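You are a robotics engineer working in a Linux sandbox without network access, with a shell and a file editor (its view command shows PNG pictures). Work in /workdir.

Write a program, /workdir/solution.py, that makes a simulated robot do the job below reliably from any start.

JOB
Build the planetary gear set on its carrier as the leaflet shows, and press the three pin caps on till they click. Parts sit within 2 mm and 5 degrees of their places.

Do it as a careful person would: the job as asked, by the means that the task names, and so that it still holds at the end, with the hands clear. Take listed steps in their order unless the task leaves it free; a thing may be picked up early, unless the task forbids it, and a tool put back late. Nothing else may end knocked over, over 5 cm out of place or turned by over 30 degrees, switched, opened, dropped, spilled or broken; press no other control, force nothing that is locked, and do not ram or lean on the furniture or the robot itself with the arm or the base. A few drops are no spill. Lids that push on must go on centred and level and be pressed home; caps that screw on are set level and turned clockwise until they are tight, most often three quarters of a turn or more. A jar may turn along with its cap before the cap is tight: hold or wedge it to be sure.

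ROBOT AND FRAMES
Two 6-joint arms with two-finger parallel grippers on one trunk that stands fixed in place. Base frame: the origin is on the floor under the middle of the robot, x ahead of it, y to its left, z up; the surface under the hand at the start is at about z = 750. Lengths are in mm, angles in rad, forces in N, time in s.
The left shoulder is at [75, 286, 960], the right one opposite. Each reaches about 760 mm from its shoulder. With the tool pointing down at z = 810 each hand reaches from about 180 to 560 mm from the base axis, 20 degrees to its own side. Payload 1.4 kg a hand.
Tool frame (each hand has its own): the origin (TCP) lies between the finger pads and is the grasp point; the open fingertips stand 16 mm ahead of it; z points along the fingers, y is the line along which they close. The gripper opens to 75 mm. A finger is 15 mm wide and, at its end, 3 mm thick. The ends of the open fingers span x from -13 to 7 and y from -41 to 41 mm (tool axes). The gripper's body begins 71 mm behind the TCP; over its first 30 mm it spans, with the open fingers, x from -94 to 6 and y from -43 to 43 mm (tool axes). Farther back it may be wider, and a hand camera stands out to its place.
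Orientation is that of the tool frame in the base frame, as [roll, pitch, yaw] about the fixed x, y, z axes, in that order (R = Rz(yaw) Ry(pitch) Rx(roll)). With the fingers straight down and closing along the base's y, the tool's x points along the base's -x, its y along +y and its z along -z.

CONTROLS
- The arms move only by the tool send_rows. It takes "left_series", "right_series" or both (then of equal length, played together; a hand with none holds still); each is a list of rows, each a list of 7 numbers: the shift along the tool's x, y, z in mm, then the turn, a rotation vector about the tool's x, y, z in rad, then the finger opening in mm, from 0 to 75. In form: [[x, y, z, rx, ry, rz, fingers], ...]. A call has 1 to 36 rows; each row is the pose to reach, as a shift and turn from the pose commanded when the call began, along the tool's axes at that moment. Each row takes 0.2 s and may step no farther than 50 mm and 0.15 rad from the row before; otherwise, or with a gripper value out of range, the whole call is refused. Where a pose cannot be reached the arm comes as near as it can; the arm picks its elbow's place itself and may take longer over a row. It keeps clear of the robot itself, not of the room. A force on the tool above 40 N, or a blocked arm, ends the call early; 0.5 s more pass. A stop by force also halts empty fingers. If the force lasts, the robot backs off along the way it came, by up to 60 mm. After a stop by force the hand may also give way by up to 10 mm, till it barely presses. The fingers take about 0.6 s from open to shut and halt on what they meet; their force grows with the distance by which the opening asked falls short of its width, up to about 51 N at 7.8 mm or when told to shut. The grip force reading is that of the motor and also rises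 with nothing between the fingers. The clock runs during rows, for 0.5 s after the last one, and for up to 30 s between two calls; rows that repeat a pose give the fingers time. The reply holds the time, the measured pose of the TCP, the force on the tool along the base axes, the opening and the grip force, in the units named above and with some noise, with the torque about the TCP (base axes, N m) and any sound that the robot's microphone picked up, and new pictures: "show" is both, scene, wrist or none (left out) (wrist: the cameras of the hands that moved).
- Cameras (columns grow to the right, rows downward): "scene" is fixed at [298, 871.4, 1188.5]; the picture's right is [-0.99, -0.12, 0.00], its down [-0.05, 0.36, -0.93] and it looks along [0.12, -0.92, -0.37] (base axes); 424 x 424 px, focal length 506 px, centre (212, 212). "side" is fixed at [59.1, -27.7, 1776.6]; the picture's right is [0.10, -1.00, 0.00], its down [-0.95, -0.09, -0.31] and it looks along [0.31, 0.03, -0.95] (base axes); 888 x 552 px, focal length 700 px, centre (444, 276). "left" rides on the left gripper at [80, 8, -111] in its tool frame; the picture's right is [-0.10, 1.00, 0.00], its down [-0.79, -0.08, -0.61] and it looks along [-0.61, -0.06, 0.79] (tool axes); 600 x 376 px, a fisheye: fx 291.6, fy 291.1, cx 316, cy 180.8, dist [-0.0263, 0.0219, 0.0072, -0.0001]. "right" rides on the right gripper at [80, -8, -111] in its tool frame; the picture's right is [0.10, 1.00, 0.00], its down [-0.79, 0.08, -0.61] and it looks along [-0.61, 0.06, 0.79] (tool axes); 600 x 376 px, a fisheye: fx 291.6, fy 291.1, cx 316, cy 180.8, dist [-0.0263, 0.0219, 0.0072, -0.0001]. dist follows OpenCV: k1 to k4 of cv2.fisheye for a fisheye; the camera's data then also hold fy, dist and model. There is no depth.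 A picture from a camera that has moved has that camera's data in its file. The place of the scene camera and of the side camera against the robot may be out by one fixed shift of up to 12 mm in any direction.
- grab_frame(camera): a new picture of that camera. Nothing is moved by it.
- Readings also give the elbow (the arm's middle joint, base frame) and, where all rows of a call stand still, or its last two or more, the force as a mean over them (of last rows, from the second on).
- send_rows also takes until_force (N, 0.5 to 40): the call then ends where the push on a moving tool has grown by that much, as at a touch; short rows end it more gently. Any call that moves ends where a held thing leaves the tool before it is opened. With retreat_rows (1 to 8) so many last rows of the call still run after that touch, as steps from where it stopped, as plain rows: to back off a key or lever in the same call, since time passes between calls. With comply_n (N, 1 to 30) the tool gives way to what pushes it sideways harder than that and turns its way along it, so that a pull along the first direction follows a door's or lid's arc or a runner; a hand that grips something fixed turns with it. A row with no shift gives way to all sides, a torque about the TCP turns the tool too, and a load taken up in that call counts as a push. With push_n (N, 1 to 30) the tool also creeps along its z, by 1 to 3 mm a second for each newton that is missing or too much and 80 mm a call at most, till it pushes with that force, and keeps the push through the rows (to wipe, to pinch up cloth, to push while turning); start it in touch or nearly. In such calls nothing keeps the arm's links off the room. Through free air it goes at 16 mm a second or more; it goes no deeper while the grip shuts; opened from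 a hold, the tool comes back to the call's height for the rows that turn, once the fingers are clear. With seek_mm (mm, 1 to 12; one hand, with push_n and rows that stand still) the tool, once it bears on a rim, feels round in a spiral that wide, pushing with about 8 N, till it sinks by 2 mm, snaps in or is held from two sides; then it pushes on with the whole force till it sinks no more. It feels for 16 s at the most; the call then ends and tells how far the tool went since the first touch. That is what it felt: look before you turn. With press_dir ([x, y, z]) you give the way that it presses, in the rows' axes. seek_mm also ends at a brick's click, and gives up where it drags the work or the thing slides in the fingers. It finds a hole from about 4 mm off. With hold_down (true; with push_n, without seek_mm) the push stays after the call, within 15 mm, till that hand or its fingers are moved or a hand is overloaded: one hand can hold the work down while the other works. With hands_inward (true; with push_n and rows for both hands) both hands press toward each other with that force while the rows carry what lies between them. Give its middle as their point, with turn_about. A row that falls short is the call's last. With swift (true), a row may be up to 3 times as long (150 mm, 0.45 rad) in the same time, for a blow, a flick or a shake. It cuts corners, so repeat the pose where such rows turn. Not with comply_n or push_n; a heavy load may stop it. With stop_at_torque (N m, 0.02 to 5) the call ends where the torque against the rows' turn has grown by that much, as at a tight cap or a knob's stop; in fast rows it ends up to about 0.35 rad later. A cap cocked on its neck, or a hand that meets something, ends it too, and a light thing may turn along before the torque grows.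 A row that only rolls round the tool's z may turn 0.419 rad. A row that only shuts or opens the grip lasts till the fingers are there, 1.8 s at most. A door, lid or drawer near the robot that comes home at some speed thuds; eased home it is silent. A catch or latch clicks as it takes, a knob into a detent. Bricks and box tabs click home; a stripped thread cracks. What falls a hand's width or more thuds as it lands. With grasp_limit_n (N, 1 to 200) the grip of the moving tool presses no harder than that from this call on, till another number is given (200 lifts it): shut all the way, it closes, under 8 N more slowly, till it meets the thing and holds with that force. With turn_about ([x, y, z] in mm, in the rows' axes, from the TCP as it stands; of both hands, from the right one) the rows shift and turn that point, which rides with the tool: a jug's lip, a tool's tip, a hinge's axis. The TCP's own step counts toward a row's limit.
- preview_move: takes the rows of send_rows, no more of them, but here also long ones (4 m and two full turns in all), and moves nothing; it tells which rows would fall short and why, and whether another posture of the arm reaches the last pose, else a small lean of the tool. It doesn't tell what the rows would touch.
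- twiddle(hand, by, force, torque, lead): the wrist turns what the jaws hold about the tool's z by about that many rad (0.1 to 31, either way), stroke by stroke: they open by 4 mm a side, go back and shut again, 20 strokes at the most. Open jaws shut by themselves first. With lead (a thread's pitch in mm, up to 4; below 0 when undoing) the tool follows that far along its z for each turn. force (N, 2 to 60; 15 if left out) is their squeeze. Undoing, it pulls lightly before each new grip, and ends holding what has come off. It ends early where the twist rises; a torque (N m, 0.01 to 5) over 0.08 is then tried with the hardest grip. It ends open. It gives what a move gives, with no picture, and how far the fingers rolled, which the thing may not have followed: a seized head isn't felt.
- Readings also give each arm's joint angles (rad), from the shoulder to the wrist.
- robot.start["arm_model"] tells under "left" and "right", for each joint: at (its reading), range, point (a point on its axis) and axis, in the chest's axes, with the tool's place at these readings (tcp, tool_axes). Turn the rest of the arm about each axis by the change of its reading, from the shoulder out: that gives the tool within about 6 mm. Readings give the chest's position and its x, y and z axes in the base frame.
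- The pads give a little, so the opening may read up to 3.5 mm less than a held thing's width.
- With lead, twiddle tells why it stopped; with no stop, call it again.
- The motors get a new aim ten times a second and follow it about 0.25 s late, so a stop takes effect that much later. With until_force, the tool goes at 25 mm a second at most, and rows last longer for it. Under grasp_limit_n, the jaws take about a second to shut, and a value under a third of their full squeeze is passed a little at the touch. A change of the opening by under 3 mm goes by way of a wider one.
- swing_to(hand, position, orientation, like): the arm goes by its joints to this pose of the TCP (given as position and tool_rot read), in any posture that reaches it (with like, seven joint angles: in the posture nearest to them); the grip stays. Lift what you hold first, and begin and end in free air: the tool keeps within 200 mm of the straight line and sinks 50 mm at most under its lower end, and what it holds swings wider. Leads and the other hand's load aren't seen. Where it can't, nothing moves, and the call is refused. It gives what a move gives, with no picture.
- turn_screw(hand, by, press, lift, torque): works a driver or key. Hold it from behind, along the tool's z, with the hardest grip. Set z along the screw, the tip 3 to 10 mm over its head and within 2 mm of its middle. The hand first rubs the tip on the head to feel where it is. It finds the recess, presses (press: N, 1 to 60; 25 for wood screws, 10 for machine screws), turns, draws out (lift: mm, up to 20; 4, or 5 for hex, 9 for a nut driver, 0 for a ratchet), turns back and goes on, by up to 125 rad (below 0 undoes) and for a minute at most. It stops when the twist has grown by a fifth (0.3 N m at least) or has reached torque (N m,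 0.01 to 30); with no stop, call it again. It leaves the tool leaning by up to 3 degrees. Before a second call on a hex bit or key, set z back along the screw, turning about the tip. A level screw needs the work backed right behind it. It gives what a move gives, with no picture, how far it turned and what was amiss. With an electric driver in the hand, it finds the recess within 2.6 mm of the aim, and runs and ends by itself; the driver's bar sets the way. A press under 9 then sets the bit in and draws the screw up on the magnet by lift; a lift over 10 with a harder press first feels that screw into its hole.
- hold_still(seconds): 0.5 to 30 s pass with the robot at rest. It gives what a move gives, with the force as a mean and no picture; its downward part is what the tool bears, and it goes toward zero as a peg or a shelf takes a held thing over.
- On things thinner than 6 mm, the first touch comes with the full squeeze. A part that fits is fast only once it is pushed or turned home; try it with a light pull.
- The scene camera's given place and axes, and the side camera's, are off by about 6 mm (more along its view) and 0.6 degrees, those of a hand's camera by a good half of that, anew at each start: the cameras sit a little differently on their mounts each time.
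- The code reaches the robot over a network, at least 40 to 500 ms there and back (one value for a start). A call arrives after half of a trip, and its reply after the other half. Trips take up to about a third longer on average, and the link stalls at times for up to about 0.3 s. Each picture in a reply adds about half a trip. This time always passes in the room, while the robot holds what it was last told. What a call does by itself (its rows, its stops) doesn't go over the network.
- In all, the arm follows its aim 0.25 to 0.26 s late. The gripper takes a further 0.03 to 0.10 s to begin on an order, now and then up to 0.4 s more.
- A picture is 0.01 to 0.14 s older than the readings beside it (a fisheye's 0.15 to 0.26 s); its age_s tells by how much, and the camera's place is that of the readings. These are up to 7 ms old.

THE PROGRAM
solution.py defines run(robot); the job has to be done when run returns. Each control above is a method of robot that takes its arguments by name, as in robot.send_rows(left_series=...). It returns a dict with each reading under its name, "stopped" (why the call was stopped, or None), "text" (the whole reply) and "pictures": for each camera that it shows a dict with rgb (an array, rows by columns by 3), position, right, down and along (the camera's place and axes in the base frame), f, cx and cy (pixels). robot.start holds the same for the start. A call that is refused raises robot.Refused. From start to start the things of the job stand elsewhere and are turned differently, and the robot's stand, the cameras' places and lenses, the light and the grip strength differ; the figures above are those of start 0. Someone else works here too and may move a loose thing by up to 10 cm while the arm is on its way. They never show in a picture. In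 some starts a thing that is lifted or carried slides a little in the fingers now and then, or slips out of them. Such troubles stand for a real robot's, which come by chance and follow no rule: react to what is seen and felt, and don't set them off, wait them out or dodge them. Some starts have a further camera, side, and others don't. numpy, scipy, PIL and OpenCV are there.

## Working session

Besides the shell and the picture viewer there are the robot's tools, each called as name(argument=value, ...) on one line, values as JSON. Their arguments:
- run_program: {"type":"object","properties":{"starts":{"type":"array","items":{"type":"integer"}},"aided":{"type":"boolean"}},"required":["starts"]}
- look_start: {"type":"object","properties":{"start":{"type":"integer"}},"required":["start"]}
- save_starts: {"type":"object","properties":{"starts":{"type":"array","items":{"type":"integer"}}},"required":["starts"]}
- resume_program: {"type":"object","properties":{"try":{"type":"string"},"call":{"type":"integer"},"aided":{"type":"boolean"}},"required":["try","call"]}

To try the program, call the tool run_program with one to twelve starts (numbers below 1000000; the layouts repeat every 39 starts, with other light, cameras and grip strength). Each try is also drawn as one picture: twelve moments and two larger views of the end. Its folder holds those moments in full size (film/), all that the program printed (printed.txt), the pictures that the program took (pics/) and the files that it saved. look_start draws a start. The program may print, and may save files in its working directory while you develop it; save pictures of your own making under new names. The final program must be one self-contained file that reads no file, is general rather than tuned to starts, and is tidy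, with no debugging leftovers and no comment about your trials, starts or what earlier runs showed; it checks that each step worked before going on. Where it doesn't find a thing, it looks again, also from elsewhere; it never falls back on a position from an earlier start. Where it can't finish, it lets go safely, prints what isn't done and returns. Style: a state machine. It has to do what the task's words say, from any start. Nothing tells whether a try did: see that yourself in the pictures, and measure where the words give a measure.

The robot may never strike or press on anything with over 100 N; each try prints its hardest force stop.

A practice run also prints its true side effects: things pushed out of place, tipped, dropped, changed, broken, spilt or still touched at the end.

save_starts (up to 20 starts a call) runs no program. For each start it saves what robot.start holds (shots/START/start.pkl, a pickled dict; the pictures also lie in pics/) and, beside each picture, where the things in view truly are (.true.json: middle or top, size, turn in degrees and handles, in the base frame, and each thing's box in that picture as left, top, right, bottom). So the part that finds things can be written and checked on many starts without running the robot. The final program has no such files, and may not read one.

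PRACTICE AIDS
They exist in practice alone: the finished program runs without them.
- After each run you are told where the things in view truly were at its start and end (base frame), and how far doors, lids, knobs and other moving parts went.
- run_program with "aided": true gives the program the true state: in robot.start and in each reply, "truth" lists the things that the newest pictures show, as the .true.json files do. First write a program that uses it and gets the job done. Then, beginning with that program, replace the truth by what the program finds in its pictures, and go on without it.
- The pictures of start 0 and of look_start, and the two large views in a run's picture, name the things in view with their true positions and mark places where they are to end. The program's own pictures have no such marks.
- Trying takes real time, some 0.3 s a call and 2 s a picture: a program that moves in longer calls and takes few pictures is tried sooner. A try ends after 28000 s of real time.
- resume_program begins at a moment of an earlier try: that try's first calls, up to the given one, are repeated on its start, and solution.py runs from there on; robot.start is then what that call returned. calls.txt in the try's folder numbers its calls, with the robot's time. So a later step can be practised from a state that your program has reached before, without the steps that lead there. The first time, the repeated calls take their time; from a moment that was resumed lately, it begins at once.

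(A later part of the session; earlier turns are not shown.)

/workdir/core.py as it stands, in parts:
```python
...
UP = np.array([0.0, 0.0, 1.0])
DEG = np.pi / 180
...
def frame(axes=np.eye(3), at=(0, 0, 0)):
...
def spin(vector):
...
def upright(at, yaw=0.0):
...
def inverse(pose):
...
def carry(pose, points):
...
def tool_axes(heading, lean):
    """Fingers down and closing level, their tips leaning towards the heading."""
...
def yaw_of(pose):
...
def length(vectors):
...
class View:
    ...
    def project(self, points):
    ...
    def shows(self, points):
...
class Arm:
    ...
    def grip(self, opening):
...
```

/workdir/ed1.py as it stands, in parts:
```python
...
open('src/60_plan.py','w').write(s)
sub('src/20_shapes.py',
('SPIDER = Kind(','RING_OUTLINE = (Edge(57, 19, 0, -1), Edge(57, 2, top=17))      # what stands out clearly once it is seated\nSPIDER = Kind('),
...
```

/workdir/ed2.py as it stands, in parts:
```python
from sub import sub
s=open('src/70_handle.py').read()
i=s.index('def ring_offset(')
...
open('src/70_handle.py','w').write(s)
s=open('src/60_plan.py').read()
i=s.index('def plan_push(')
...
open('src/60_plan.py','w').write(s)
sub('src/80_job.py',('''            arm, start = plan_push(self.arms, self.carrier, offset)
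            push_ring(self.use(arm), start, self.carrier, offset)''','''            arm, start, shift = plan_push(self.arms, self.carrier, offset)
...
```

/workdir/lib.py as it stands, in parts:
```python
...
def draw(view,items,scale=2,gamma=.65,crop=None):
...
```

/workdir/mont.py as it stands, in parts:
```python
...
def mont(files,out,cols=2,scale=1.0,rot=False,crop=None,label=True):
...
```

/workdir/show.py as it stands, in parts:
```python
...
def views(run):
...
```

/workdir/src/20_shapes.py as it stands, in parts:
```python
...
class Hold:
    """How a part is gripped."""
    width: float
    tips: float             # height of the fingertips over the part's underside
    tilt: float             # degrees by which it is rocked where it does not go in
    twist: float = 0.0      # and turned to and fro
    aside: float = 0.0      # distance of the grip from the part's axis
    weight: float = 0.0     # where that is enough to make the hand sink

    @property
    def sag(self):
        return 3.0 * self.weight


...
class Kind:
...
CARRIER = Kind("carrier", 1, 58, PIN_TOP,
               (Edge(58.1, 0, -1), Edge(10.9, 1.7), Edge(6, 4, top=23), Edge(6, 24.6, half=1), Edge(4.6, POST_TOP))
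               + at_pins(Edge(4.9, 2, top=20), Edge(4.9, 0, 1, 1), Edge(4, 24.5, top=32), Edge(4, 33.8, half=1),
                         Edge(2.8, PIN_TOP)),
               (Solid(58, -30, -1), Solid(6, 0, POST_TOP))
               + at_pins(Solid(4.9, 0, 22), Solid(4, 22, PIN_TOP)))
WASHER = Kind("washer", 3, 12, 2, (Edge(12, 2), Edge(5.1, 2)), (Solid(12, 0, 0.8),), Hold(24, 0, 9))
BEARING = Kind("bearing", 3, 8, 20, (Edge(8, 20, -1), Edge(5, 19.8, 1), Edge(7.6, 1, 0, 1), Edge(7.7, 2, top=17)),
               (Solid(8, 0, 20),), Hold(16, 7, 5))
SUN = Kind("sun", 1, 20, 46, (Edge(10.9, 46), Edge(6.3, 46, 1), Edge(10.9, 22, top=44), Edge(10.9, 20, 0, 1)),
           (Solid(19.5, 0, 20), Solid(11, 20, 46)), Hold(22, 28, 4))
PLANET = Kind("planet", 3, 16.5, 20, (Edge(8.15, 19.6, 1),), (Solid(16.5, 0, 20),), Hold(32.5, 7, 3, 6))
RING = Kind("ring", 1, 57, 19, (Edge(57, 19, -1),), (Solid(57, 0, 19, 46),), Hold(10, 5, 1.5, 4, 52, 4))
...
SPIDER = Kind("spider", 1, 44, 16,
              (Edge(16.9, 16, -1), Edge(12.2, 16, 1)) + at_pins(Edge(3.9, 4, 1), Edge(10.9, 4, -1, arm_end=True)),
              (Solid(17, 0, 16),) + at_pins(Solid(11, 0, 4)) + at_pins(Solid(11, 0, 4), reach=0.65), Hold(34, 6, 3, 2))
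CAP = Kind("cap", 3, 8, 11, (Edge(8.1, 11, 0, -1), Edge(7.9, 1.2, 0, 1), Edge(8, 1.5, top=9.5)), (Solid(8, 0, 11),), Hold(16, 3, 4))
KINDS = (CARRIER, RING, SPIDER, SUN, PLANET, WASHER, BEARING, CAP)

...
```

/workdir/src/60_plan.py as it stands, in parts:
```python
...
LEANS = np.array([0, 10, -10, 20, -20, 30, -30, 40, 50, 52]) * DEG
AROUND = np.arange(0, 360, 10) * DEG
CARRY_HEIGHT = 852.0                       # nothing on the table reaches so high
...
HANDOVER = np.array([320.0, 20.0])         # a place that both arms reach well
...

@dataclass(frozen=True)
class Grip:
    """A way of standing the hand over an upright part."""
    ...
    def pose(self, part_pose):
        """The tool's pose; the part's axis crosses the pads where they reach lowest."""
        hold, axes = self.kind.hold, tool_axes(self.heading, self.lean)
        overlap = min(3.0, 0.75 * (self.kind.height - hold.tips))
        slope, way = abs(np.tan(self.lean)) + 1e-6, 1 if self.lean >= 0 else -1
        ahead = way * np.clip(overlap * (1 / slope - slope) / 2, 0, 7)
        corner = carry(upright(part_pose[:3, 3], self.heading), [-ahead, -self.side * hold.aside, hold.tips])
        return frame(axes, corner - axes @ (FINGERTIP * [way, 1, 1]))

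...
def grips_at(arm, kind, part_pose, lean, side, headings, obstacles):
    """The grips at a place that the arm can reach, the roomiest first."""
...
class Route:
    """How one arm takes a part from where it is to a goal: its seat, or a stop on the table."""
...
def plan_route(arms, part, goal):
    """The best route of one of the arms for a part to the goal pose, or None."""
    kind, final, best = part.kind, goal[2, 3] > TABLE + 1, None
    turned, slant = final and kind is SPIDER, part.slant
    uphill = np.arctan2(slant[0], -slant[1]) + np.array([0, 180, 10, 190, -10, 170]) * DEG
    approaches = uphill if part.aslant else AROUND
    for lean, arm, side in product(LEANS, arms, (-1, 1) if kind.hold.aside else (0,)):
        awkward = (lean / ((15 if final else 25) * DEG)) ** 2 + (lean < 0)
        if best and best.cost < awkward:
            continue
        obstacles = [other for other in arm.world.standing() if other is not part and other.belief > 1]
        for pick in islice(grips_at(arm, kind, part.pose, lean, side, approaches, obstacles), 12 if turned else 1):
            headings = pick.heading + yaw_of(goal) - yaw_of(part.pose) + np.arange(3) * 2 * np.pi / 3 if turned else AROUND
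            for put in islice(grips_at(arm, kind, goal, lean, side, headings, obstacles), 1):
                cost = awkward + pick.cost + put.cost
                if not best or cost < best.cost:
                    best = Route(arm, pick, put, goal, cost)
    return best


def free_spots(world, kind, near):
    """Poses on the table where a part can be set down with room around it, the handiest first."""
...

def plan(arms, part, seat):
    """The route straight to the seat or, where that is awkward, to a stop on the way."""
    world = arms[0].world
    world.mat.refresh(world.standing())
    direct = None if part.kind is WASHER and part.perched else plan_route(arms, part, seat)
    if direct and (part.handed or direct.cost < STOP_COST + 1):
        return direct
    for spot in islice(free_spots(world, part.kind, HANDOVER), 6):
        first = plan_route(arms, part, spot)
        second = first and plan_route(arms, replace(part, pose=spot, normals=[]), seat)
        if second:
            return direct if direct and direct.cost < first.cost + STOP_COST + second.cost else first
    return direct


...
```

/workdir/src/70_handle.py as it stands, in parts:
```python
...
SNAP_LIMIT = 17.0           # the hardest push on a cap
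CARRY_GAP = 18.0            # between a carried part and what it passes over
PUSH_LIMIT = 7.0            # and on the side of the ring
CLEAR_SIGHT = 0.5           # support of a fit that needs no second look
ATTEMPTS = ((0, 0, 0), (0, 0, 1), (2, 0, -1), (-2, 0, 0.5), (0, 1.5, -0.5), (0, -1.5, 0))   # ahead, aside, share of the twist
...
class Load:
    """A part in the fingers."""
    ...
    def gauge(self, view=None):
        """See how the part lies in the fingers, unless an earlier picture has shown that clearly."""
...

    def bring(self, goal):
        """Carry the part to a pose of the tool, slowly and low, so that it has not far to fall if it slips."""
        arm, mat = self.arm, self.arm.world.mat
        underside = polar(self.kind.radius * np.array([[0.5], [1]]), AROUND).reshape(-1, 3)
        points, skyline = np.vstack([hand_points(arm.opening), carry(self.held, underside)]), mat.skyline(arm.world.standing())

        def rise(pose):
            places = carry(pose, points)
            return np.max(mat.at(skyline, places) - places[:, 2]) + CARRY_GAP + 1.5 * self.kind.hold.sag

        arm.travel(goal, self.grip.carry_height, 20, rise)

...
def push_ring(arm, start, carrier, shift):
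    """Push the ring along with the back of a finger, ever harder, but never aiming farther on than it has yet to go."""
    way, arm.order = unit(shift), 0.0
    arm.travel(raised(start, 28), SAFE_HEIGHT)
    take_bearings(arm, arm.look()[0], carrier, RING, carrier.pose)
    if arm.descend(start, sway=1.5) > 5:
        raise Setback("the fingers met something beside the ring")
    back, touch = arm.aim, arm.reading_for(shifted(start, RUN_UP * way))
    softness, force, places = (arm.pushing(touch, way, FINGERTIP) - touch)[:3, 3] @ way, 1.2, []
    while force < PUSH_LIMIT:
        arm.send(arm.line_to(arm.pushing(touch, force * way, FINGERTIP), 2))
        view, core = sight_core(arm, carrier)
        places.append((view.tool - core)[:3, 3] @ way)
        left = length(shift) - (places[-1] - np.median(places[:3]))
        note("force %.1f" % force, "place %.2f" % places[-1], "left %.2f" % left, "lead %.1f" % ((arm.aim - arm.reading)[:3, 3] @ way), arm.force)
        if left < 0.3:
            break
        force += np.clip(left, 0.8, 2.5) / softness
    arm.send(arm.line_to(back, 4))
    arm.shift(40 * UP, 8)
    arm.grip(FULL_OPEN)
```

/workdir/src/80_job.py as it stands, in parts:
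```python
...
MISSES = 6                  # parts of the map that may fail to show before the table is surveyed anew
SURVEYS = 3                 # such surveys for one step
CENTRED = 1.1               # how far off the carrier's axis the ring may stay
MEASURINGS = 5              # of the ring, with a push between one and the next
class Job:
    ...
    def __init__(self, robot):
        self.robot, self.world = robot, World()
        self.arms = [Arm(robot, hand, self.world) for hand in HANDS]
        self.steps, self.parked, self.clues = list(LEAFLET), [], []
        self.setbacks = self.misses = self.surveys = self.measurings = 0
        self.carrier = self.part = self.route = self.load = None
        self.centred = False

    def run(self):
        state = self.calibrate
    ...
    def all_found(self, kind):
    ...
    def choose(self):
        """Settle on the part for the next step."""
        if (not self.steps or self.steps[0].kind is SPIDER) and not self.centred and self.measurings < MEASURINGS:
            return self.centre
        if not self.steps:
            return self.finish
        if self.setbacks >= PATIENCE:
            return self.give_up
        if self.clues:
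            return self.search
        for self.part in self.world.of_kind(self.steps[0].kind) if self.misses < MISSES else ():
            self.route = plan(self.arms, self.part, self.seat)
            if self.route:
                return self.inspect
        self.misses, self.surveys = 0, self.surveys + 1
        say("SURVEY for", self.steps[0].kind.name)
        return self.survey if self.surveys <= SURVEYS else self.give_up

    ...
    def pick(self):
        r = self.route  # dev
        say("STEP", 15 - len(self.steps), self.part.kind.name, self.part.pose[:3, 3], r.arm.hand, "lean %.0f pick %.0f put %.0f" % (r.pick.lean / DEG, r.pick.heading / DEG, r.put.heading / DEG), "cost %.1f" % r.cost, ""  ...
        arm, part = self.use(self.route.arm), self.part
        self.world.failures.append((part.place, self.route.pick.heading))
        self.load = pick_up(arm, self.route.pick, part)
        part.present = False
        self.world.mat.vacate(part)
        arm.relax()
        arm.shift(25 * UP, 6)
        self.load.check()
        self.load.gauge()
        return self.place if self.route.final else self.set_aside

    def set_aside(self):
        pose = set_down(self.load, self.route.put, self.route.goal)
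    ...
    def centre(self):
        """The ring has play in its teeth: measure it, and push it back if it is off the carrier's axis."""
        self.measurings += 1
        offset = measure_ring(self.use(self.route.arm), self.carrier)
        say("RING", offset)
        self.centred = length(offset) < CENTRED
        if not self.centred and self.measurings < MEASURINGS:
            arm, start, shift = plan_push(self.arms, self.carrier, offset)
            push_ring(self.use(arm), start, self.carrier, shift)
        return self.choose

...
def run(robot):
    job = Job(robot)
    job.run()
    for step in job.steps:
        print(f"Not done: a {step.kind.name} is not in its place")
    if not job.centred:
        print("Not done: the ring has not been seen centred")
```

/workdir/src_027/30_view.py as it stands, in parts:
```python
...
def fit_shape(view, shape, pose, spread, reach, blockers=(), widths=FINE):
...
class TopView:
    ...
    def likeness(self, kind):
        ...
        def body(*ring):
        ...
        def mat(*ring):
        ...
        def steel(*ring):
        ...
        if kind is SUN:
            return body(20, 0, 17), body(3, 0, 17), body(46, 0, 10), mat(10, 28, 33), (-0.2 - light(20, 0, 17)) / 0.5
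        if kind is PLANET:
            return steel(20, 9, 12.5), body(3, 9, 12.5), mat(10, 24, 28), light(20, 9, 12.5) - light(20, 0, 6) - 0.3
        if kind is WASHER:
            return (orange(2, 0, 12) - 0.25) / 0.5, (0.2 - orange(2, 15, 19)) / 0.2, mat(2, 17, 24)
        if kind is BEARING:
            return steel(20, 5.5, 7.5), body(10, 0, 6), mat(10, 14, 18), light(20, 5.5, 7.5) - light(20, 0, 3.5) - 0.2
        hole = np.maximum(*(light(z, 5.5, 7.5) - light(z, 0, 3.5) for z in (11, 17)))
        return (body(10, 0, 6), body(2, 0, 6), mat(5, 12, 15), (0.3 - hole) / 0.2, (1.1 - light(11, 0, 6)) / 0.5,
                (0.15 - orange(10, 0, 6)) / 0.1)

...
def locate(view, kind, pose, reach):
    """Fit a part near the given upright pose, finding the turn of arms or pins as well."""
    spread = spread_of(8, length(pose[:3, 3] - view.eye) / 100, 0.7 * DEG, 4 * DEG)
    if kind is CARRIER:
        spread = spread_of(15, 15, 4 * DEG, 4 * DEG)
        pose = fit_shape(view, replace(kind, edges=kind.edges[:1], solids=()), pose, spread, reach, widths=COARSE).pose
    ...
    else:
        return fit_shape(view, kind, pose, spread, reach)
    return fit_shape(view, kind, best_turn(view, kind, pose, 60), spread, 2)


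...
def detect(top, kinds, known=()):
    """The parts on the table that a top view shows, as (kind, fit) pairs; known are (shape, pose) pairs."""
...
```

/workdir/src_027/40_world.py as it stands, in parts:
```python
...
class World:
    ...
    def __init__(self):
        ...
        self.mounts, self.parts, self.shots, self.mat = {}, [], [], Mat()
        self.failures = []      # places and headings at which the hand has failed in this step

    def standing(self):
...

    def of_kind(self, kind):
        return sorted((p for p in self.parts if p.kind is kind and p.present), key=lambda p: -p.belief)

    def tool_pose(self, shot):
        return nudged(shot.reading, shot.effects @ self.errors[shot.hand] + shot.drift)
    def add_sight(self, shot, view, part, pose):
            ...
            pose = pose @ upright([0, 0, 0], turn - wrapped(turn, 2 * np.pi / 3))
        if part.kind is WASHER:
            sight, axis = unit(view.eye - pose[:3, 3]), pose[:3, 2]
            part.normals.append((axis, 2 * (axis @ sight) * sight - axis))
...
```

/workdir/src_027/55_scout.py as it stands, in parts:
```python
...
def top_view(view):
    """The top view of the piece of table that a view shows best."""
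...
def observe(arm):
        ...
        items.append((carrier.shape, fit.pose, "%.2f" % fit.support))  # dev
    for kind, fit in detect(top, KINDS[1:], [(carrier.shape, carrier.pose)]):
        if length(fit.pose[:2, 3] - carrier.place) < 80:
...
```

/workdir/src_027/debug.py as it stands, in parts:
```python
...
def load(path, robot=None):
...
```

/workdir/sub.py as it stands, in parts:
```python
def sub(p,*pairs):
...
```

```bash
cd /workdir && grep "force\|RESULT\|ring off" runs/029_start318/notes.txt | cut -c1-100 | awk '/force/{printf "%s:%s ", $3, $5; next} {print ""; print}' | grep -v '^$'
```

```text
580 ring off [2.16 1.19] 0.78 [ 0.16 -0.99  0.  ]
582 ring off [1.94 1.28] 0.79 [-0.99 -0.14  0.  ]
1.2:-62.86 1.5:-63.33 1.9:-63.20 2.2:-63.23 2.5:-63.27 2.9:-63.25 3.2:-63.00 3.5:-63.08 3.8:-63.10 4.2:-63.03 4.5:-62.80 4.7:-63.04 5.0:-62.83 5.3:-62.67 5.6:-62.40 5.8:-62.70 6.0:-62.49 6.3:-62.59 6.5:-62.62 6.8:-62.65 
633 ring off [1.51 0.58] 0.69 [ 0.14 -0.99  0.  ]
635 ring off [1.44 0.88] 0.75 [-0.99 -0.13  0.  ]
635 * X RESULT target [0. 0. 0.] got [ 1.48  0.63 -0.  ] err [ 1.48  0.63 -0.  ]
1.2:-61.82 1.5:-62.04 1.8:-61.78 2.1:-62.06 2.4:-62.05 2.8:-61.91 3.1:-61.94 3.4:-61.94 3.7:-62.00 4.0:-61.93 4.4:-61.88 4.7:-61.84 5.0:-61.84 5.3:-61.76 5.6:-61.84 5.9:-61.85 6.2:-61.90 6.5:-61.65 6.8:-61.63 
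684 ring off [1.34 1.22] 0.70 [ 0.13 -0.99  0.  ]
686 ring off [1.13 1.45] 0.76 [-0.99 -0.14  0.  ]
686 * X RESULT target [-0.87  0.97  0.  ] got [ 1.19  1.24 -0.  ] err [ 2.05  0.28 -0.  ]
1.2:-62.56 1.5:-62.64 1.7:-62.78 2.0:-62.53 2.3:-62.71 2.6:-62.79 2.9:-62.50 3.1:-62.48 3.4:-62.35 3.6:-62.35 3.8:-62.39 4.1:-62.46 4.3:-62.40 4.5:-62.42 4.8:-62.39 5.0:-62.42 5.2:-62.28 5.4:-62.30 5.7:-62.31 5.9:-62.37 6.1:-62.22 6.3:-59.84 
741 ring off [ 0.32 -1.59] 0.69 [ 0.14 -0.99  0.  ]
743 ring off [ 0.04 -1.01] 0.64 [-0.99 -0.13  0.  ]
743 * X RESULT target [-0. -0.  0.] got [ 0.14 -1.5  -0.  ] err [ 0.14 -1.5  -0.  ]
1.2:-61.86 
760 ring off [ 0.75 -1.36] 0.83 [ 0.15 -0.99  0.  ]
762 ring off [ 0.18 -0.79] 0.64 [-0.99 -0.13  0.  ]
762 * X RESULT target [ 0.24 -1.28  0.  ] got [ 0.34 -1.3  -0.  ] err [ 0.09 -0.02 -0.  ]
1.2:-61.52 1.4:-60.75 1.6:-61.00 1.8:-60.89 2.0:-61.13 2.2:-61.06 2.5:-60.91 2.7:-61.03 2.9:-61.01 3.1:-60.96 3.3:-61.03 3.6:-60.80 3.8:-60.26 3.9:-60.19 4.0:-60.04 4.2:-59.82 
808 ring off [0.39 0.16] 0.70 [ 0.13 -0.99  0.  ]
810 ring off [0.45 0.08] 0.81 [-0.99 -0.12  0.  ]
810 * X RESULT target [ 0. -0.  0.] got [ 0.43  0.15 -0.  ] err [ 0.43  0.15 -0.  ]
1.2:-60.26 1.4:-60.19 1.5:-60.13 1.7:-60.12 1.9:-60.22 2.1:-60.14 2.2:-60.17 2.4:-59.93 2.5:-59.92 2.7:-59.56 2.8:-59.47 2.9:-59.27 
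848 ring off [0.61 0.37] 0.70 [ 0.13 -0.99  0.  ]
850 ring off [0.62 0.84] 0.80 [-0.99 -0.14  0.  ]
850 * X RESULT target [0.45 1.22 0.  ] got [ 0.66  0.47 -0.  ] err [ 0.21 -0.75 -0.  ]
```

```bash
cd /workdir && cat > ed3.py <<'EOF'
from sub import sub
sub('src/70_handle.py',('''CARRY_GAP = 18.0            # between a carried part and what it passes over
PUSH_LIMIT = 7.0            # and on the side of the ring
''','''PUSH_LIMIT = 9.0            # and on the side of the ring
CARRY_GAP = 18.0            # between a carried part and what it passes over
'''),('np.median(places[:3]))','np.median(places[:4]))'))
sub('src/80_job.py',('CENTRED = 1.1               # how far off the carrier\'s axis the ring may stay','TOLERANCE = 2.0             # how far off its place a part may end\nCENTRED = 1.1               # a ring that is farther off is pushed back'),
('''        self.centred = False

    def run''','''        self.ring_error = np.inf

    def run'''),
('and not self.centred and self.measurings < MEASURINGS:\n            return self.centre','and self.ring_error > CENTRED and self.measurings < MEASURINGS:\n            return self.centre'),
('''        self.centred = False
        return self.choose''','''        self.ring_error = np.inf
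        return self.choose'''),
('''        self.centred = length(offset) < CENTRED
        if not self.centred and''','''        self.ring_error = length(offset)
        if self.ring_error > CENTRED and'''),
('if not job.centred:','if job.ring_error > TOLERANCE:'))
EOF
python3 ed3.py; cat slips2.py; grep -l "slipped\|no longer\|left the" runs/0{1,2}*/notes.txt | wc -l; grep -h "SETBACK" runs/02[0-7]*/notes.txt | sed 's/^[0-9]* //' | cut -c1-60 | sed 's/[0-9]\+/N/g' | sort | uniq -c | sort -rn | head -30
```

```text
import glob,re
for f in sorted(glob.glob('runs/027*/notes.txt')):
    L=open(f).read().split('\n');step=None;last=-9;car=None
    for i,l in enumerate(L):
        if 'map carrier' in l: car=l.split('carrier')[1][:26]
        if '* STEP' in l: step=l.split('STEP')[1].strip()[:38]
        if ('left the tool' in l and 'SETBACK' not in l) or 'has slipped' in l:
            n=int(l.split()[0])
            if n-last<8: continue
            last=n
            nxt=next((x.split('STEP')[1].strip()[:38] for x in L[i:] if '* STEP' in x),None)
            print(f.split('/')[1],step,'->',nxt,'carrier',car)
33
      9 SETBACK the cap does not go in
      7 SETBACK stopped in row N (left hand): the held thing left th
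      6 SETBACK the fingers did not close on the washer
      5 SETBACK the bearing is no longer there
      3 SETBACK the fingers did not close on the cap
      3 SETBACK the arm did not get there
      3 SETBACK stopped in row N (right hand): the held thing left t
      3 SETBACK stopped in row N (right hand): the force on the tool
      3 SETBACK stopped in row N (left hand): the held thing left t
      2 SETBACK the washer is no longer there
      2 SETBACK the planet is no longer there
      2 SETBACK the planet does not go in
      2 SETBACK the cap is no longer there
      2 SETBACK stopped in row N (right hand): the force on the too
      1 SETBACK the washer has slipped out
      1 SETBACK the sun is no longer there
      1 SETBACK the ring cannot be measured
      1 SETBACK the planet has slipped out
      1 SETBACK the fingers met something on their way round the spi
      1 SETBACK the fingers met something on their way round the pla
      1 SETBACK the fingers did not close on the planet
      1 SETBACK the bearing has slipped out
      1 SETBACK stopped in row N (right hand): the held thing left 
      1 SETBACK stopped in row N (right hand): the arm was blocked; 
```

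```bash
cd /workdir && for f in runs/0{18,19,20,21,22,23,24,25,27}_*/notes.txt; do [ -f $f ] && awk -v f=$f '/\* STEP/{k=$5; v=($0 ~ /via/)?"via":""} /STATE/{s=$3} /SETBACK.*(slipped|left the|hat it held)/{print f, k, v, s, $1}' $f; done | sed 's/runs.//;s/.notes.txt//' | while read a b; do echo "$a $b  => $(tail -2 runs/$a/printed.txt | grep -o 'left to do [0-9]*')"; done; sed -n '/^29[0-9] /,/^33[0-9] /p' runs/027_start315/notes.txt | grep -v descend | head -40 | cut -c1-200
```

```text
018_start118 washer  set_aside 157  => left to do 5
021_start198 cap  place 601  => left to do 0
021_start232 planet  place 415  => left to do 0
024_start242 washer  place 108  => left to do 0
024_start253 washer  pick 122  => left to do 0
024_start256 planet via set_aside 482  => left to do 0
024_start257 planet  pick 407  => left to do 0
024_start268 planet  place 516  => left to do 0
025_start311 sun  place 321  => left to do 9
027_start315 washer  place 180  => left to do 10
027_start315 bearing via set_aside 299  => left to do 10
027_start318 planet  place 365  => left to do 0
027_start318 cap  place 622  => left to do 0
027_start320 washer  place 86  => left to do 0
027_start320 washer  place 108  => left to do 0
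027_start322 washer via set_aside 182  => left to do 0
027_start322 washer via set_aside 204  => left to do 0
027_start338 ring  place 487  => left to do 0
290 pregrasp bearing [-0.08 -1.03 -0.12] 0.67 1.00
295 gripped 14.5 [-0.76  0.31  0.43] held [-0.71  0.   23.43]
296 gauge [ 0.21 -0.21  0.  ] [ 0.01 -0.09 -0.  ] 0.62 0.49
298 STATE set_aside
298 low 0.33 [840, 840, 840, 840, 840, 840, 840, 840, 840, 840, 840, 840, 840, 840, 840, 840] high 889
299 SETBACK the bearing has slipped out
299 STATE recover
300 STATE choose
300 STATE search
300 * SEARCH bearing [321.01  25.64 750.  ]
307 STATE choose
307 STATE search
307 * SEARCH bearing [ 294.09 -262.46  750.  ]
313 STATE choose
313 * SURVEY for bearing
313 STATE survey
354 map cap [344.44 -97.85 750.  ] 4.0 [0. 0. 0.]
354 map cap [384.82 187.69 750.  ] 4.0 [0. 0. 0.]
354 map cap [572.08 -42.75 750.  ] 4.0 [0. 0. 0.]
354 map cap [334.33  41.48 750.  ] 2.2 [0. 0. 0.]
354 map cap [ 380.68 -385.76  750.  ] 0.4 [0. 0. 0.]
354 map carrier [455.52  76.94 780.  ] 9.0 [0. 0. 0.]
354 map planet [481.04 -42.45 750.  ] 4.0 [0. 0. 0.]
354 map planet [262.6  -98.39 750.  ] 4.0 [0. 0. 0.]
354 map planet [ 536.33 -180.93  750.  ] 4.0 [0. 0. 0.]
354 map ring [504.4  255.47 750.  ] 4.0 [0. 0. 0.]
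354 map spider [293.97 292.95 750.  ] 4.0 [0. 0. 0.]
354 map sun [319.27 192.68 750.  ] 4.0 [0. 0. 0.]
354 STATE choose
354 * SURVEY for bearing
354 STATE survey
402 map cap [344.48 -97.86 750.  ] 4.0 [0. 0. 0.]
402 map cap [384.87 187.78 750.  ] 4.0 [0. 0. 0.]
402 map cap [572.16 -42.79 750.  ] 4.0 [0. 0. 0.]
402 map cap [333.68  40.97 750.  ] 3.3 [0. 0. 0.]
402 map cap [481.14 -29.67 750.  ] 0.3 [0. 0. 0.]
402 map cap [321.6  295.67 750.  ] 0.1 [0. 0. 0.]
402 map carrier [455.56  76.9  780.  ] 9.0 [0. 0. 0.]
402 map planet [481.11 -42.45 750.  ] 4.0 [0. 0. 0.]
402 map planet [262.65 -98.43 750.  ] 4.0 [0. 0. 0.]
```

```bash
cd /workdir && cat > fall.py <<'EOF'
from show import *
D=views('/workdir/runs/027_start315');V=[v for v in D['VIEWS'] if v['n']>299 and v['file']]
P=np.array([330,38,758.]);ims=[]
for v in V:
    view=v['view']
    if view.shows(P[None])[0] and length(view.eye-P)<330:
        u=view.project(P).astype(int)
        if u[0]<36 or u[1]<36 or u[0]>564: continue
        im=draw(view,[],4,crop=(u[0]-36,u[1]-36,u[0]+36,u[1]+36));cv2.putText(im,'%d %.0f'%(v['n'],length(view.eye-P)),(3,14),0,.5,(0,255,255));ims.append(im)
print(len(ims));mont(ims[:18],'v/a.png',cols=6)
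EOF
python3 fall.py
```

```text
21
```

View /workdir/v/a.png

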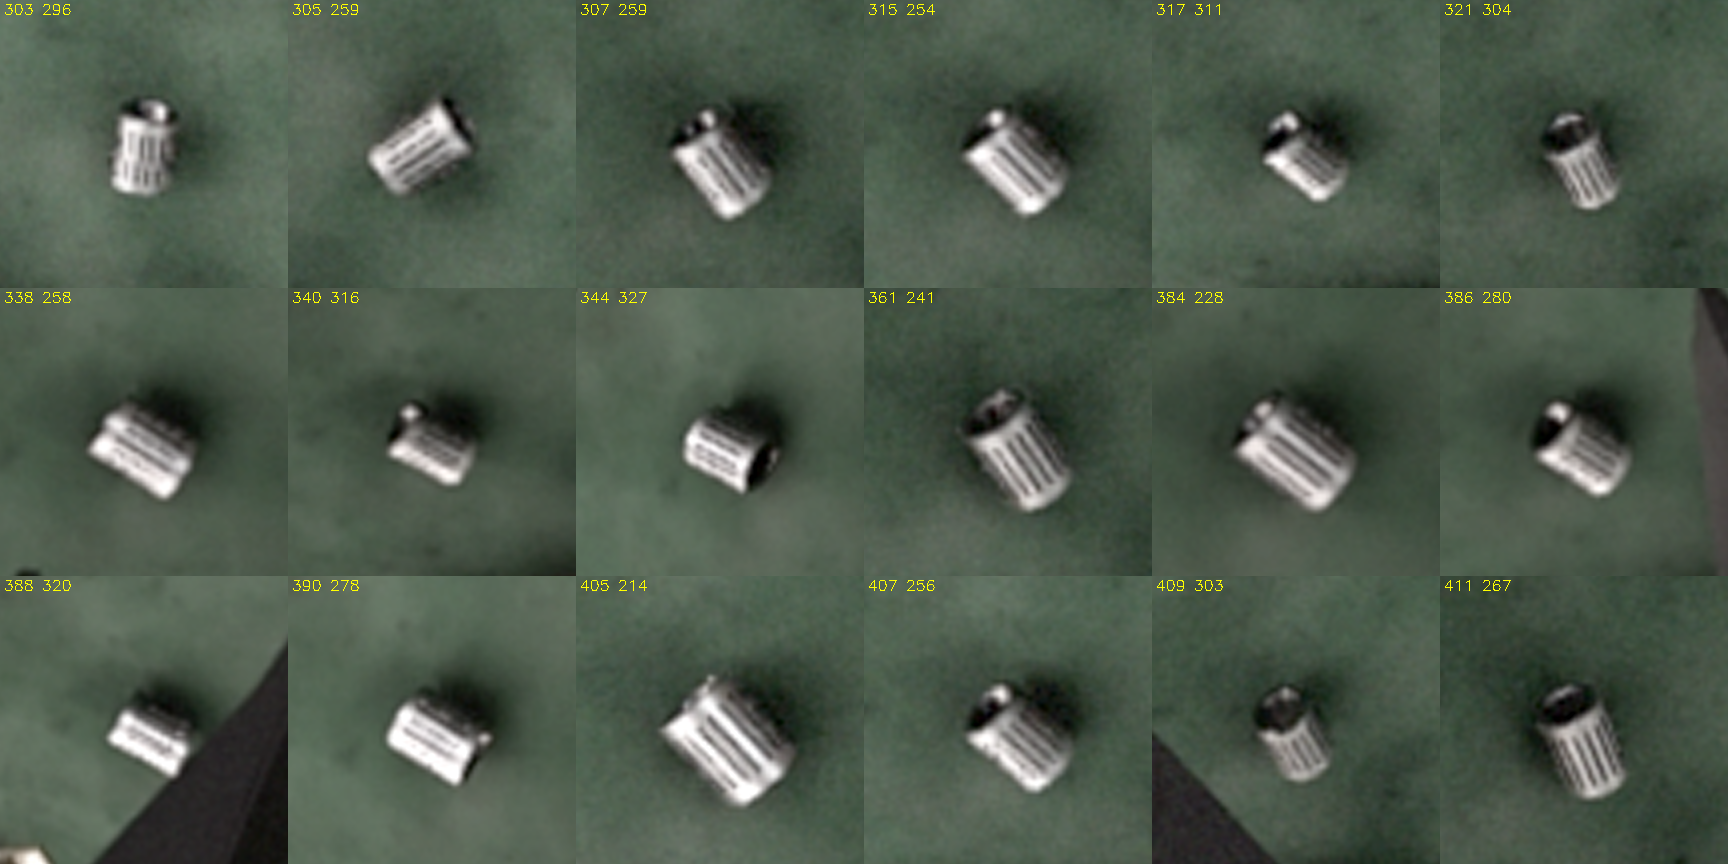

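```bash
cd /workdir && cat > ed4.py <<'EOF'
from sub import sub
sub('src/20_shapes.py',
('''@dataclass(frozen=True)
class Solid:''','''class FallenEdge(Edge):
    """An edge of a bearing that lies on its side, along x."""
    TOPPLED = frame(spin([0, np.pi / 2, 0]), [-10, 0, 8])

    def trace(self, eye):
        points, *directions = super().trace(carry(inverse(self.TOPPLED), eye))
        return carry(self.TOPPLED, points), *(np.array(directions) @ self.TOPPLED[:3, :3].T)


@dataclass(frozen=True)
class Solid:'''),
('''    weight: float = 0.0     # where that is enough to make the hand sink
''','''    weight: float = 0.0     # where that is enough to make the hand sink
    short: float = 0.0      # by how much leaning fingers stop short of the part's middle
'''),
('SUN = Kind(','''FALLEN = Kind("fallen bearing", 1, 12, 16, (FallenEdge(8, 0, 0, 1), FallenEdge(8, 20, 0, 1), FallenEdge(7.8, 1.5, top=18.5)),
              (Solid(13, 0, 2), Solid(5, 0, 13)), Hold(16, 2.5, 0, short=4))
SUN = Kind('''),
('KINDS = (CARRIER, RING, SPIDER, SUN, PLANET, WASHER, BEARING, CAP)','LOOSE = (RING, SPIDER, SUN, PLANET, WASHER, BEARING, FALLEN, CAP)      # in the order in which they are looked for'))
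sub('src/30_view.py',
('''        hole = np.maximum(''','''        if kind is FALLEN:
            return steel(12, 0, 5), body(8, 0, 7), mat(8, 18, 23)
        hole = np.maximum('''),
('''    else:
        return fit_shape(view, kind, pose, spread, reach)
''','''    elif kind is FALLEN:
        fits = [fit_shape(view, kind, pose @ upright([0, 0, 0], yaw * DEG), spread, reach) for yaw in range(0, 180, 10)]
        return max(fits, key=lambda fit: fit.support)
    else:
        return fit_shape(view, kind, pose, spread, reach)
'''))
sub('src/40_world.py',
('''        self.failures = []  ''','''        self.sought = [kind for kind in LOOSE if kind is not FALLEN]
        self.failures = []  '''),
('''        if part.kind is WASHER:
            sight''','''        if part.kind is FALLEN:
            part.pose = upright(part.pose[:3, 3], yaw_of(pose))
        if part.kind is WASHER:
            sight'''))
sub('src/55_scout.py',('KINDS[1:]','world.sought'))
sub('src/60_plan.py',
('AROUND = ','RIGHTING = np.array([(50, -30), (-30, 50), (50, -20), (40, -30), (-30, 40), (-20, 50)]) * DEG     # leans before and after\nAROUND = '),
('ahead = way * np.clip(overlap * (1 / slope - slope) / 2, 0, 7)','ahead = way * (np.clip(overlap * (1 / slope - slope) / 2, 0, 7) + hold.short)'),
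('''        obstacles = [other for other in arm.world.standing() if other is not part and other.belief > 1]
''','''        obstacles = arm.world.obstacles(part)
'''),
('''def plan(arms, part, seat):''','''def plan_righting(arms, part):
    """A route on which the hand stands a fallen bearing up by leaning over the other way, or None."""
    world, along = arms[0].world, yaw_of(part.pose) + np.array([0, 180, 12, 192, -12, 168]) * DEG
    obstacles, routes = world.obstacles(part), []
    for (before, after), arm in product(RIGHTING, arms):
        for pick in islice(grips_at(arm, FALLEN, part.pose, before, 0, along, obstacles), 1):
            for spot in islice(free_spots(world, BEARING, HANDOVER), 10):
                for put in islice(grips_at(arm, BEARING, spot, after, 0, AROUND[::2], obstacles), 1):
                    cost = pick.cost + put.cost + 20 * (np.pi / 2 - abs(after - before)) + length(spot[:2, 3] - HANDOVER) / 100
                    routes.append(Route(arm, pick, put, spot, cost))
    return min(routes, key=lambda route: route.cost, default=None)


def plan(arms, part, seat):'''),
('''    direct = None if part.kind is WASHER''','''    if part.kind is FALLEN:
        return plan_righting(arms, part)
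    direct = None if part.kind is WASHER'''))
sub('src/40_world.py',('''    def tool_pose(self''','''    def obstacles(self, part):
        return [other for other in self.standing() if other is not part and other.belief > 1]

    def tool_pose(self'''))
sub('src/70_handle.py',('''    def bring(self, goal):''','''    def righted(self, grip):
        """A fallen bearing as the upright one that it is once the hand has leant over to this grip."""
        axes = tool_axes(0, self.grip.lean - np.sign(self.grip.lean) * np.pi / 2).T
        held = frame(axes, carry(self.held, BEARING.radius * UP) - axes[:, 2] * BEARING.height / 2)
        return Load(self.arm, BEARING, grip, held, held, support=1.0)

    def bring(self, goal):'''))
sub('src/80_job.py',
('''        if self.clues:
            return self.search
        for self.part in self.world.of_kind(self.steps[0].kind) if self.misses < MISSES else ():
''','''        kind = self.steps[0].kind
        kinds = (kind, FALLEN) if kind is BEARING and not self.all_found(kind) else (kind,)
        self.world.sought = [other for other in LOOSE if other is not FALLEN or other in kinds]
        if self.clues:
            return self.search
        for self.part in self.world.of_kind(*kinds) if self.misses < MISSES else ():
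'''),
('''        self.load.gauge()
''','''        self.load.gauge()
        if part.kind is FALLEN:
            self.load = self.load.righted(self.route.put)
'''))
sub('src/40_world.py',('''    def of_kind(self, kind):
        return sorted((p for p in self.parts if p.kind is kind and p.present), key=lambda p: -p.belief)''','''    def of_kind(self, *kinds):
        return sorted((part for part in self.standing() if part.kind in kinds), key=lambda part: -part.belief)'''))
EOF
python3 ed4.py; grep -n "KINDS" src/*.py *.py | grep -v "^core\|^solution\|^ed" | head; cat > fall2.py <<'EOF'
from show import *
D=views('/workdir/runs/027_start315');V=[v for v in D['VIEWS'] if v['n']>299 and v['file']]
W=D['world'];car=W.of_kind(CARRIER)[0]
P=np.array([330,38,758.]);ims=[]
for v in V[:int(sys.argv[1])]:
    view=v['view'];t=time.time()
    found=detect(top_view(view),LOOSE,[(car.shape,car.pose)])
    print(v['n'],view.shows(P[None])[0],'%.0f'%length(view.eye-P),[(k.name[:3],f.pose[:3,3].round(1).tolist(),round(yaw_of(f.pose)/DEG%180),round(f.support,2)) for k,f in found if k is FALLEN or length(f.pose[:3,3]-P)<25],'%.1f'%(time.time()-t))
    if view.shows(P[None])[0] and length(view.eye-P)<330:
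        u=view.project(P).astype(int)
        if u[0]<36 or u[1]<36 or u[0]>564: continue
        im=draw(view,[(k,f.pose) for k,f in found],4,crop=(u[0]-36,u[1]-36,u[0]+36,u[1]+36));cv2.putText(im,'%d %.0f'%(v['n'],length(view.eye-P)),(3,14),0,.5,(0,255,255));ims.append(im)
mont(ims[:18],'v/a.png',cols=6)
EOF
OMP_NUM_THREADS=1 timeout 500 python3 fall2.py 56
```

```text
evaldet.py:9:        vw=v['view'];top=top_view(vw);F=[(k,f) for k,f in detect(top,KINDS[1:],[(CARRIER,car.pose)]) if length(f.pose[:2,3]-car.place)>80];used=set()
evaldet.py:25:        vw=C.setdefault(r[2],views(r[2]))['VIEWS'][r[3]]['view'];k=[k for k in KINDS if k.name==r[1]][0]
evaldet.py:33:    for k in KINDS[1:]:
refine.py:35:    for kind in KINDS[1:]: refine(kind,inspect_data(kind))
vtest.py:15:K={k.name:k for k in KINDS}
303 True 296 [('fal', [331.7, 36.1, 749.8], 69, 0.63)] 1.7
305 True 259 [('fal', [331.6, 38.8, 750.9], 130, 0.61), ('fal', [386.5, -53.7, 750.6], 92, 0.58)] 1.2
307 True 259 [('fal', [333.3, 38.5, 749.2], 48, 0.61), ('fal', [278.0, 258.6, 752.2], 140, 0.48)] 1.8
309 True 441 [('fal', [389.3, -195.6, 749.4], 63, 0.45), ('fal', [372.9, -389.7, 749.1], 7, 0.48), ('fal', [390.9, -161.6, 748.0], 90, 0.46), ('fal', [330.0, -392.0, 748.7], 10, 0.5)] 1.5
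311 False 457 [('fal', [341.0, -387.6, 750.4], 5, 0.46), ('fal', [395.3, -84.5, 751.4], 91, 0.65), ('fal', [380.0, -381.9, 749.3], 97, 0.47)] 1.7
313 False 353 [('fal', [386.5, -395.7, 750.6], 120, 0.58), ('fal', [387.9, -185.1, 749.0], 37, 0.51)] 1.6
315 True 254 [('fal', [332.5, 39.0, 749.7], 50, 0.57), ('fal', [277.2, 259.6, 751.8], 140, 0.5), ('fal', [340.7, -93.2, 748.5], 128, 0.48)] 1.9
317 True 311 [('fal', [332.1, 39.4, 750.3], 50, 0.61), ('fal', [271.7, 264.0, 752.0], 157, 0.57), ('cap', [337.1, 43.8, 748.8], 180, np.float32(0.51))] 1.2
319 False 354 [('fal', [382.1, -51.6, 748.1], 39, 0.5), ('fal', [396.5, -187.4, 747.9], 81, 0.59)] 1.5
321 True 304 [('fal', [332.3, 37.2, 750.2], 48, 0.65)] 1.6
323 True 285 [('fal', [334.1, 38.2, 748.6], 48, 0.62), ('fal', [388.6, -54.9, 750.1], 91, 0.48), ('fal', [394.1, -188.7, 749.5], 97, 0.48)] 2.0
325 False 283 [] 1.4
327 False 408 [('fal', [612.6, -373.0, 748.5], 86, 0.61)] 1.5
329 False 408 [] 2.0
331 True 422 [] 1.4
334 False 240 [] 1.5
336 False 239 [('fal', [388.0, -80.3, 749.9], 93, 0.5)] 1.8
338 True 258 [('fal', [332.4, 36.7, 748.9], 48, 0.48), ('fal', [391.3, -45.4, 749.4], 8, 0.47)] 1.6
340 True 316 [('fal', [331.3, 36.2, 750.2], 44, 0.7), ('fal', [275.9, 265.5, 750.8], 144, 0.52), ('fal', [318.8, 283.1, 747.7], 32, 0.46)] 1.3
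342 True 344 [('fal', [333.4, 38.3, 749.6], 49, 0.78), ('fal', [514.9, 307.7, 748.4], 179, 0.5)] 1.1
344 True 327 [('fal', [334.5, 38.5, 749.4], 46, 0.74)] 1.4
346 False 327 [] 1.4
348 False 473 [] 1.2
350 False 470 [] 1.3
352 True 481 [] 1.0
354 True 517 [] 0.9
357 False 246 [('fal', [502.3, 34.8, 749.9], 94, 0.47)] 1.4
359 False 235 [('fal', [393.9, -191.7, 749.3], 90, 0.75)] 1.1
361 True 241 [('fal', [330.3, 44.4, 749.8], 143, 0.56)] 1.5
363 False 291 [('fal', [390.0, -50.7, 749.9], 90, 0.5)] 1.3
365 True 369 [('fal', [343.0, -392.4, 749.4], 2, 0.46), ('fal', [393.3, -189.6, 749.3], 90, 0.46), ('fal', [387.0, -388.6, 750.6], 2, 0.63)] 1.4
367 True 332 [('fal', [430.5, -403.9, 749.4], 159, 0.47), ('fal', [476.2, -394.7, 748.9], 11, 0.46), ('fal', [382.2, -384.7, 748.6], 101, 0.53)] 1.3
369 False 326 [('fal', [475.6, -399.6, 749.2], 172, 0.54), ('fal', [429.3, -402.3, 750.8], 179, 0.46), ('fal', [388.6, -51.0, 749.5], 97, 0.46), ('fal', [389.9, -199.1, 750.0], 164, 0.48)] 1.6
371 False 329 [] 1.2
373 False 470 [('fal', [606.9, -377.2, 755.5], 94, 0.93)] 1.0
375 False 466 [('fal', [477.6, -399.1, 752.3], 92, 0.56)] 1.7
377 False 470 [('fal', [389.8, -199.5, 748.9], 43, 0.48)] 1.5
379 True 497 [('fal', [386.4, -402.3, 748.3], 173, 0.46), ('fal', [386.8, -414.1, 747.9], 5, 0.48), ('fal', [438.0, -391.7, 752.7], 95, 0.57)] 1.2
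382 False 223 [('fal', [394.2, -189.8, 748.7], 91, 0.48)] 1.8
384 True 228 [('fal', [333.6, 37.3, 747.2], 43, 0.57), ('fal', [387.3, -52.7, 750.7], 73, 0.45), ('fal', [339.7, -95.9, 748.8], 147, 0.46)] 1.5
386 True 280 [('fal', [332.8, 36.3, 749.6], 51, 0.52)] 1.4
388 True 320 [('fal', [339.1, 32.4, 751.4], 43, 0.64)] 1.0
390 True 278 [('fal', [334.1, 37.3, 748.7], 48, 0.72)] 1.4
392 False 269 [] 1.4
394 False 275 [('fal', [522.6, 311.3, 747.6], 169, 0.52)] 1.8
396 False 406 [] 1.3
398 False 402 [] 1.2
400 True 405 [] 0.9
402 True 438 [('fal', [316.9, 296.8, 749.1], 173, 0.68)] 1.2
405 True 214 [('fal', [332.4, 39.7, 749.3], 49, 0.57), ('fal', [344.5, -91.5, 749.3], 82, 0.47)] 1.3
407 True 256 [('fal', [333.8, 39.6, 749.0], 48, 0.61), ('fal', [384.0, -135.9, 749.3], 150, 0.54)] 0.9
409 True 303 [('fal', [334.8, 37.8, 748.6], 53, 0.63)] 1.2
411 True 267 [('fal', [333.7, 37.8, 749.0], 45, 0.64)] 1.3
413 False 269 [('fal', [540.4, -191.1, 749.2], 1, 0.58)] 0.9
415 False 275 [('fal', [502.4, 34.0, 748.8], 91, 0.58)] 1.4
417 False 397 [('fal', [610.4, -372.0, 752.1], 99, 0.59)] 1.1
```

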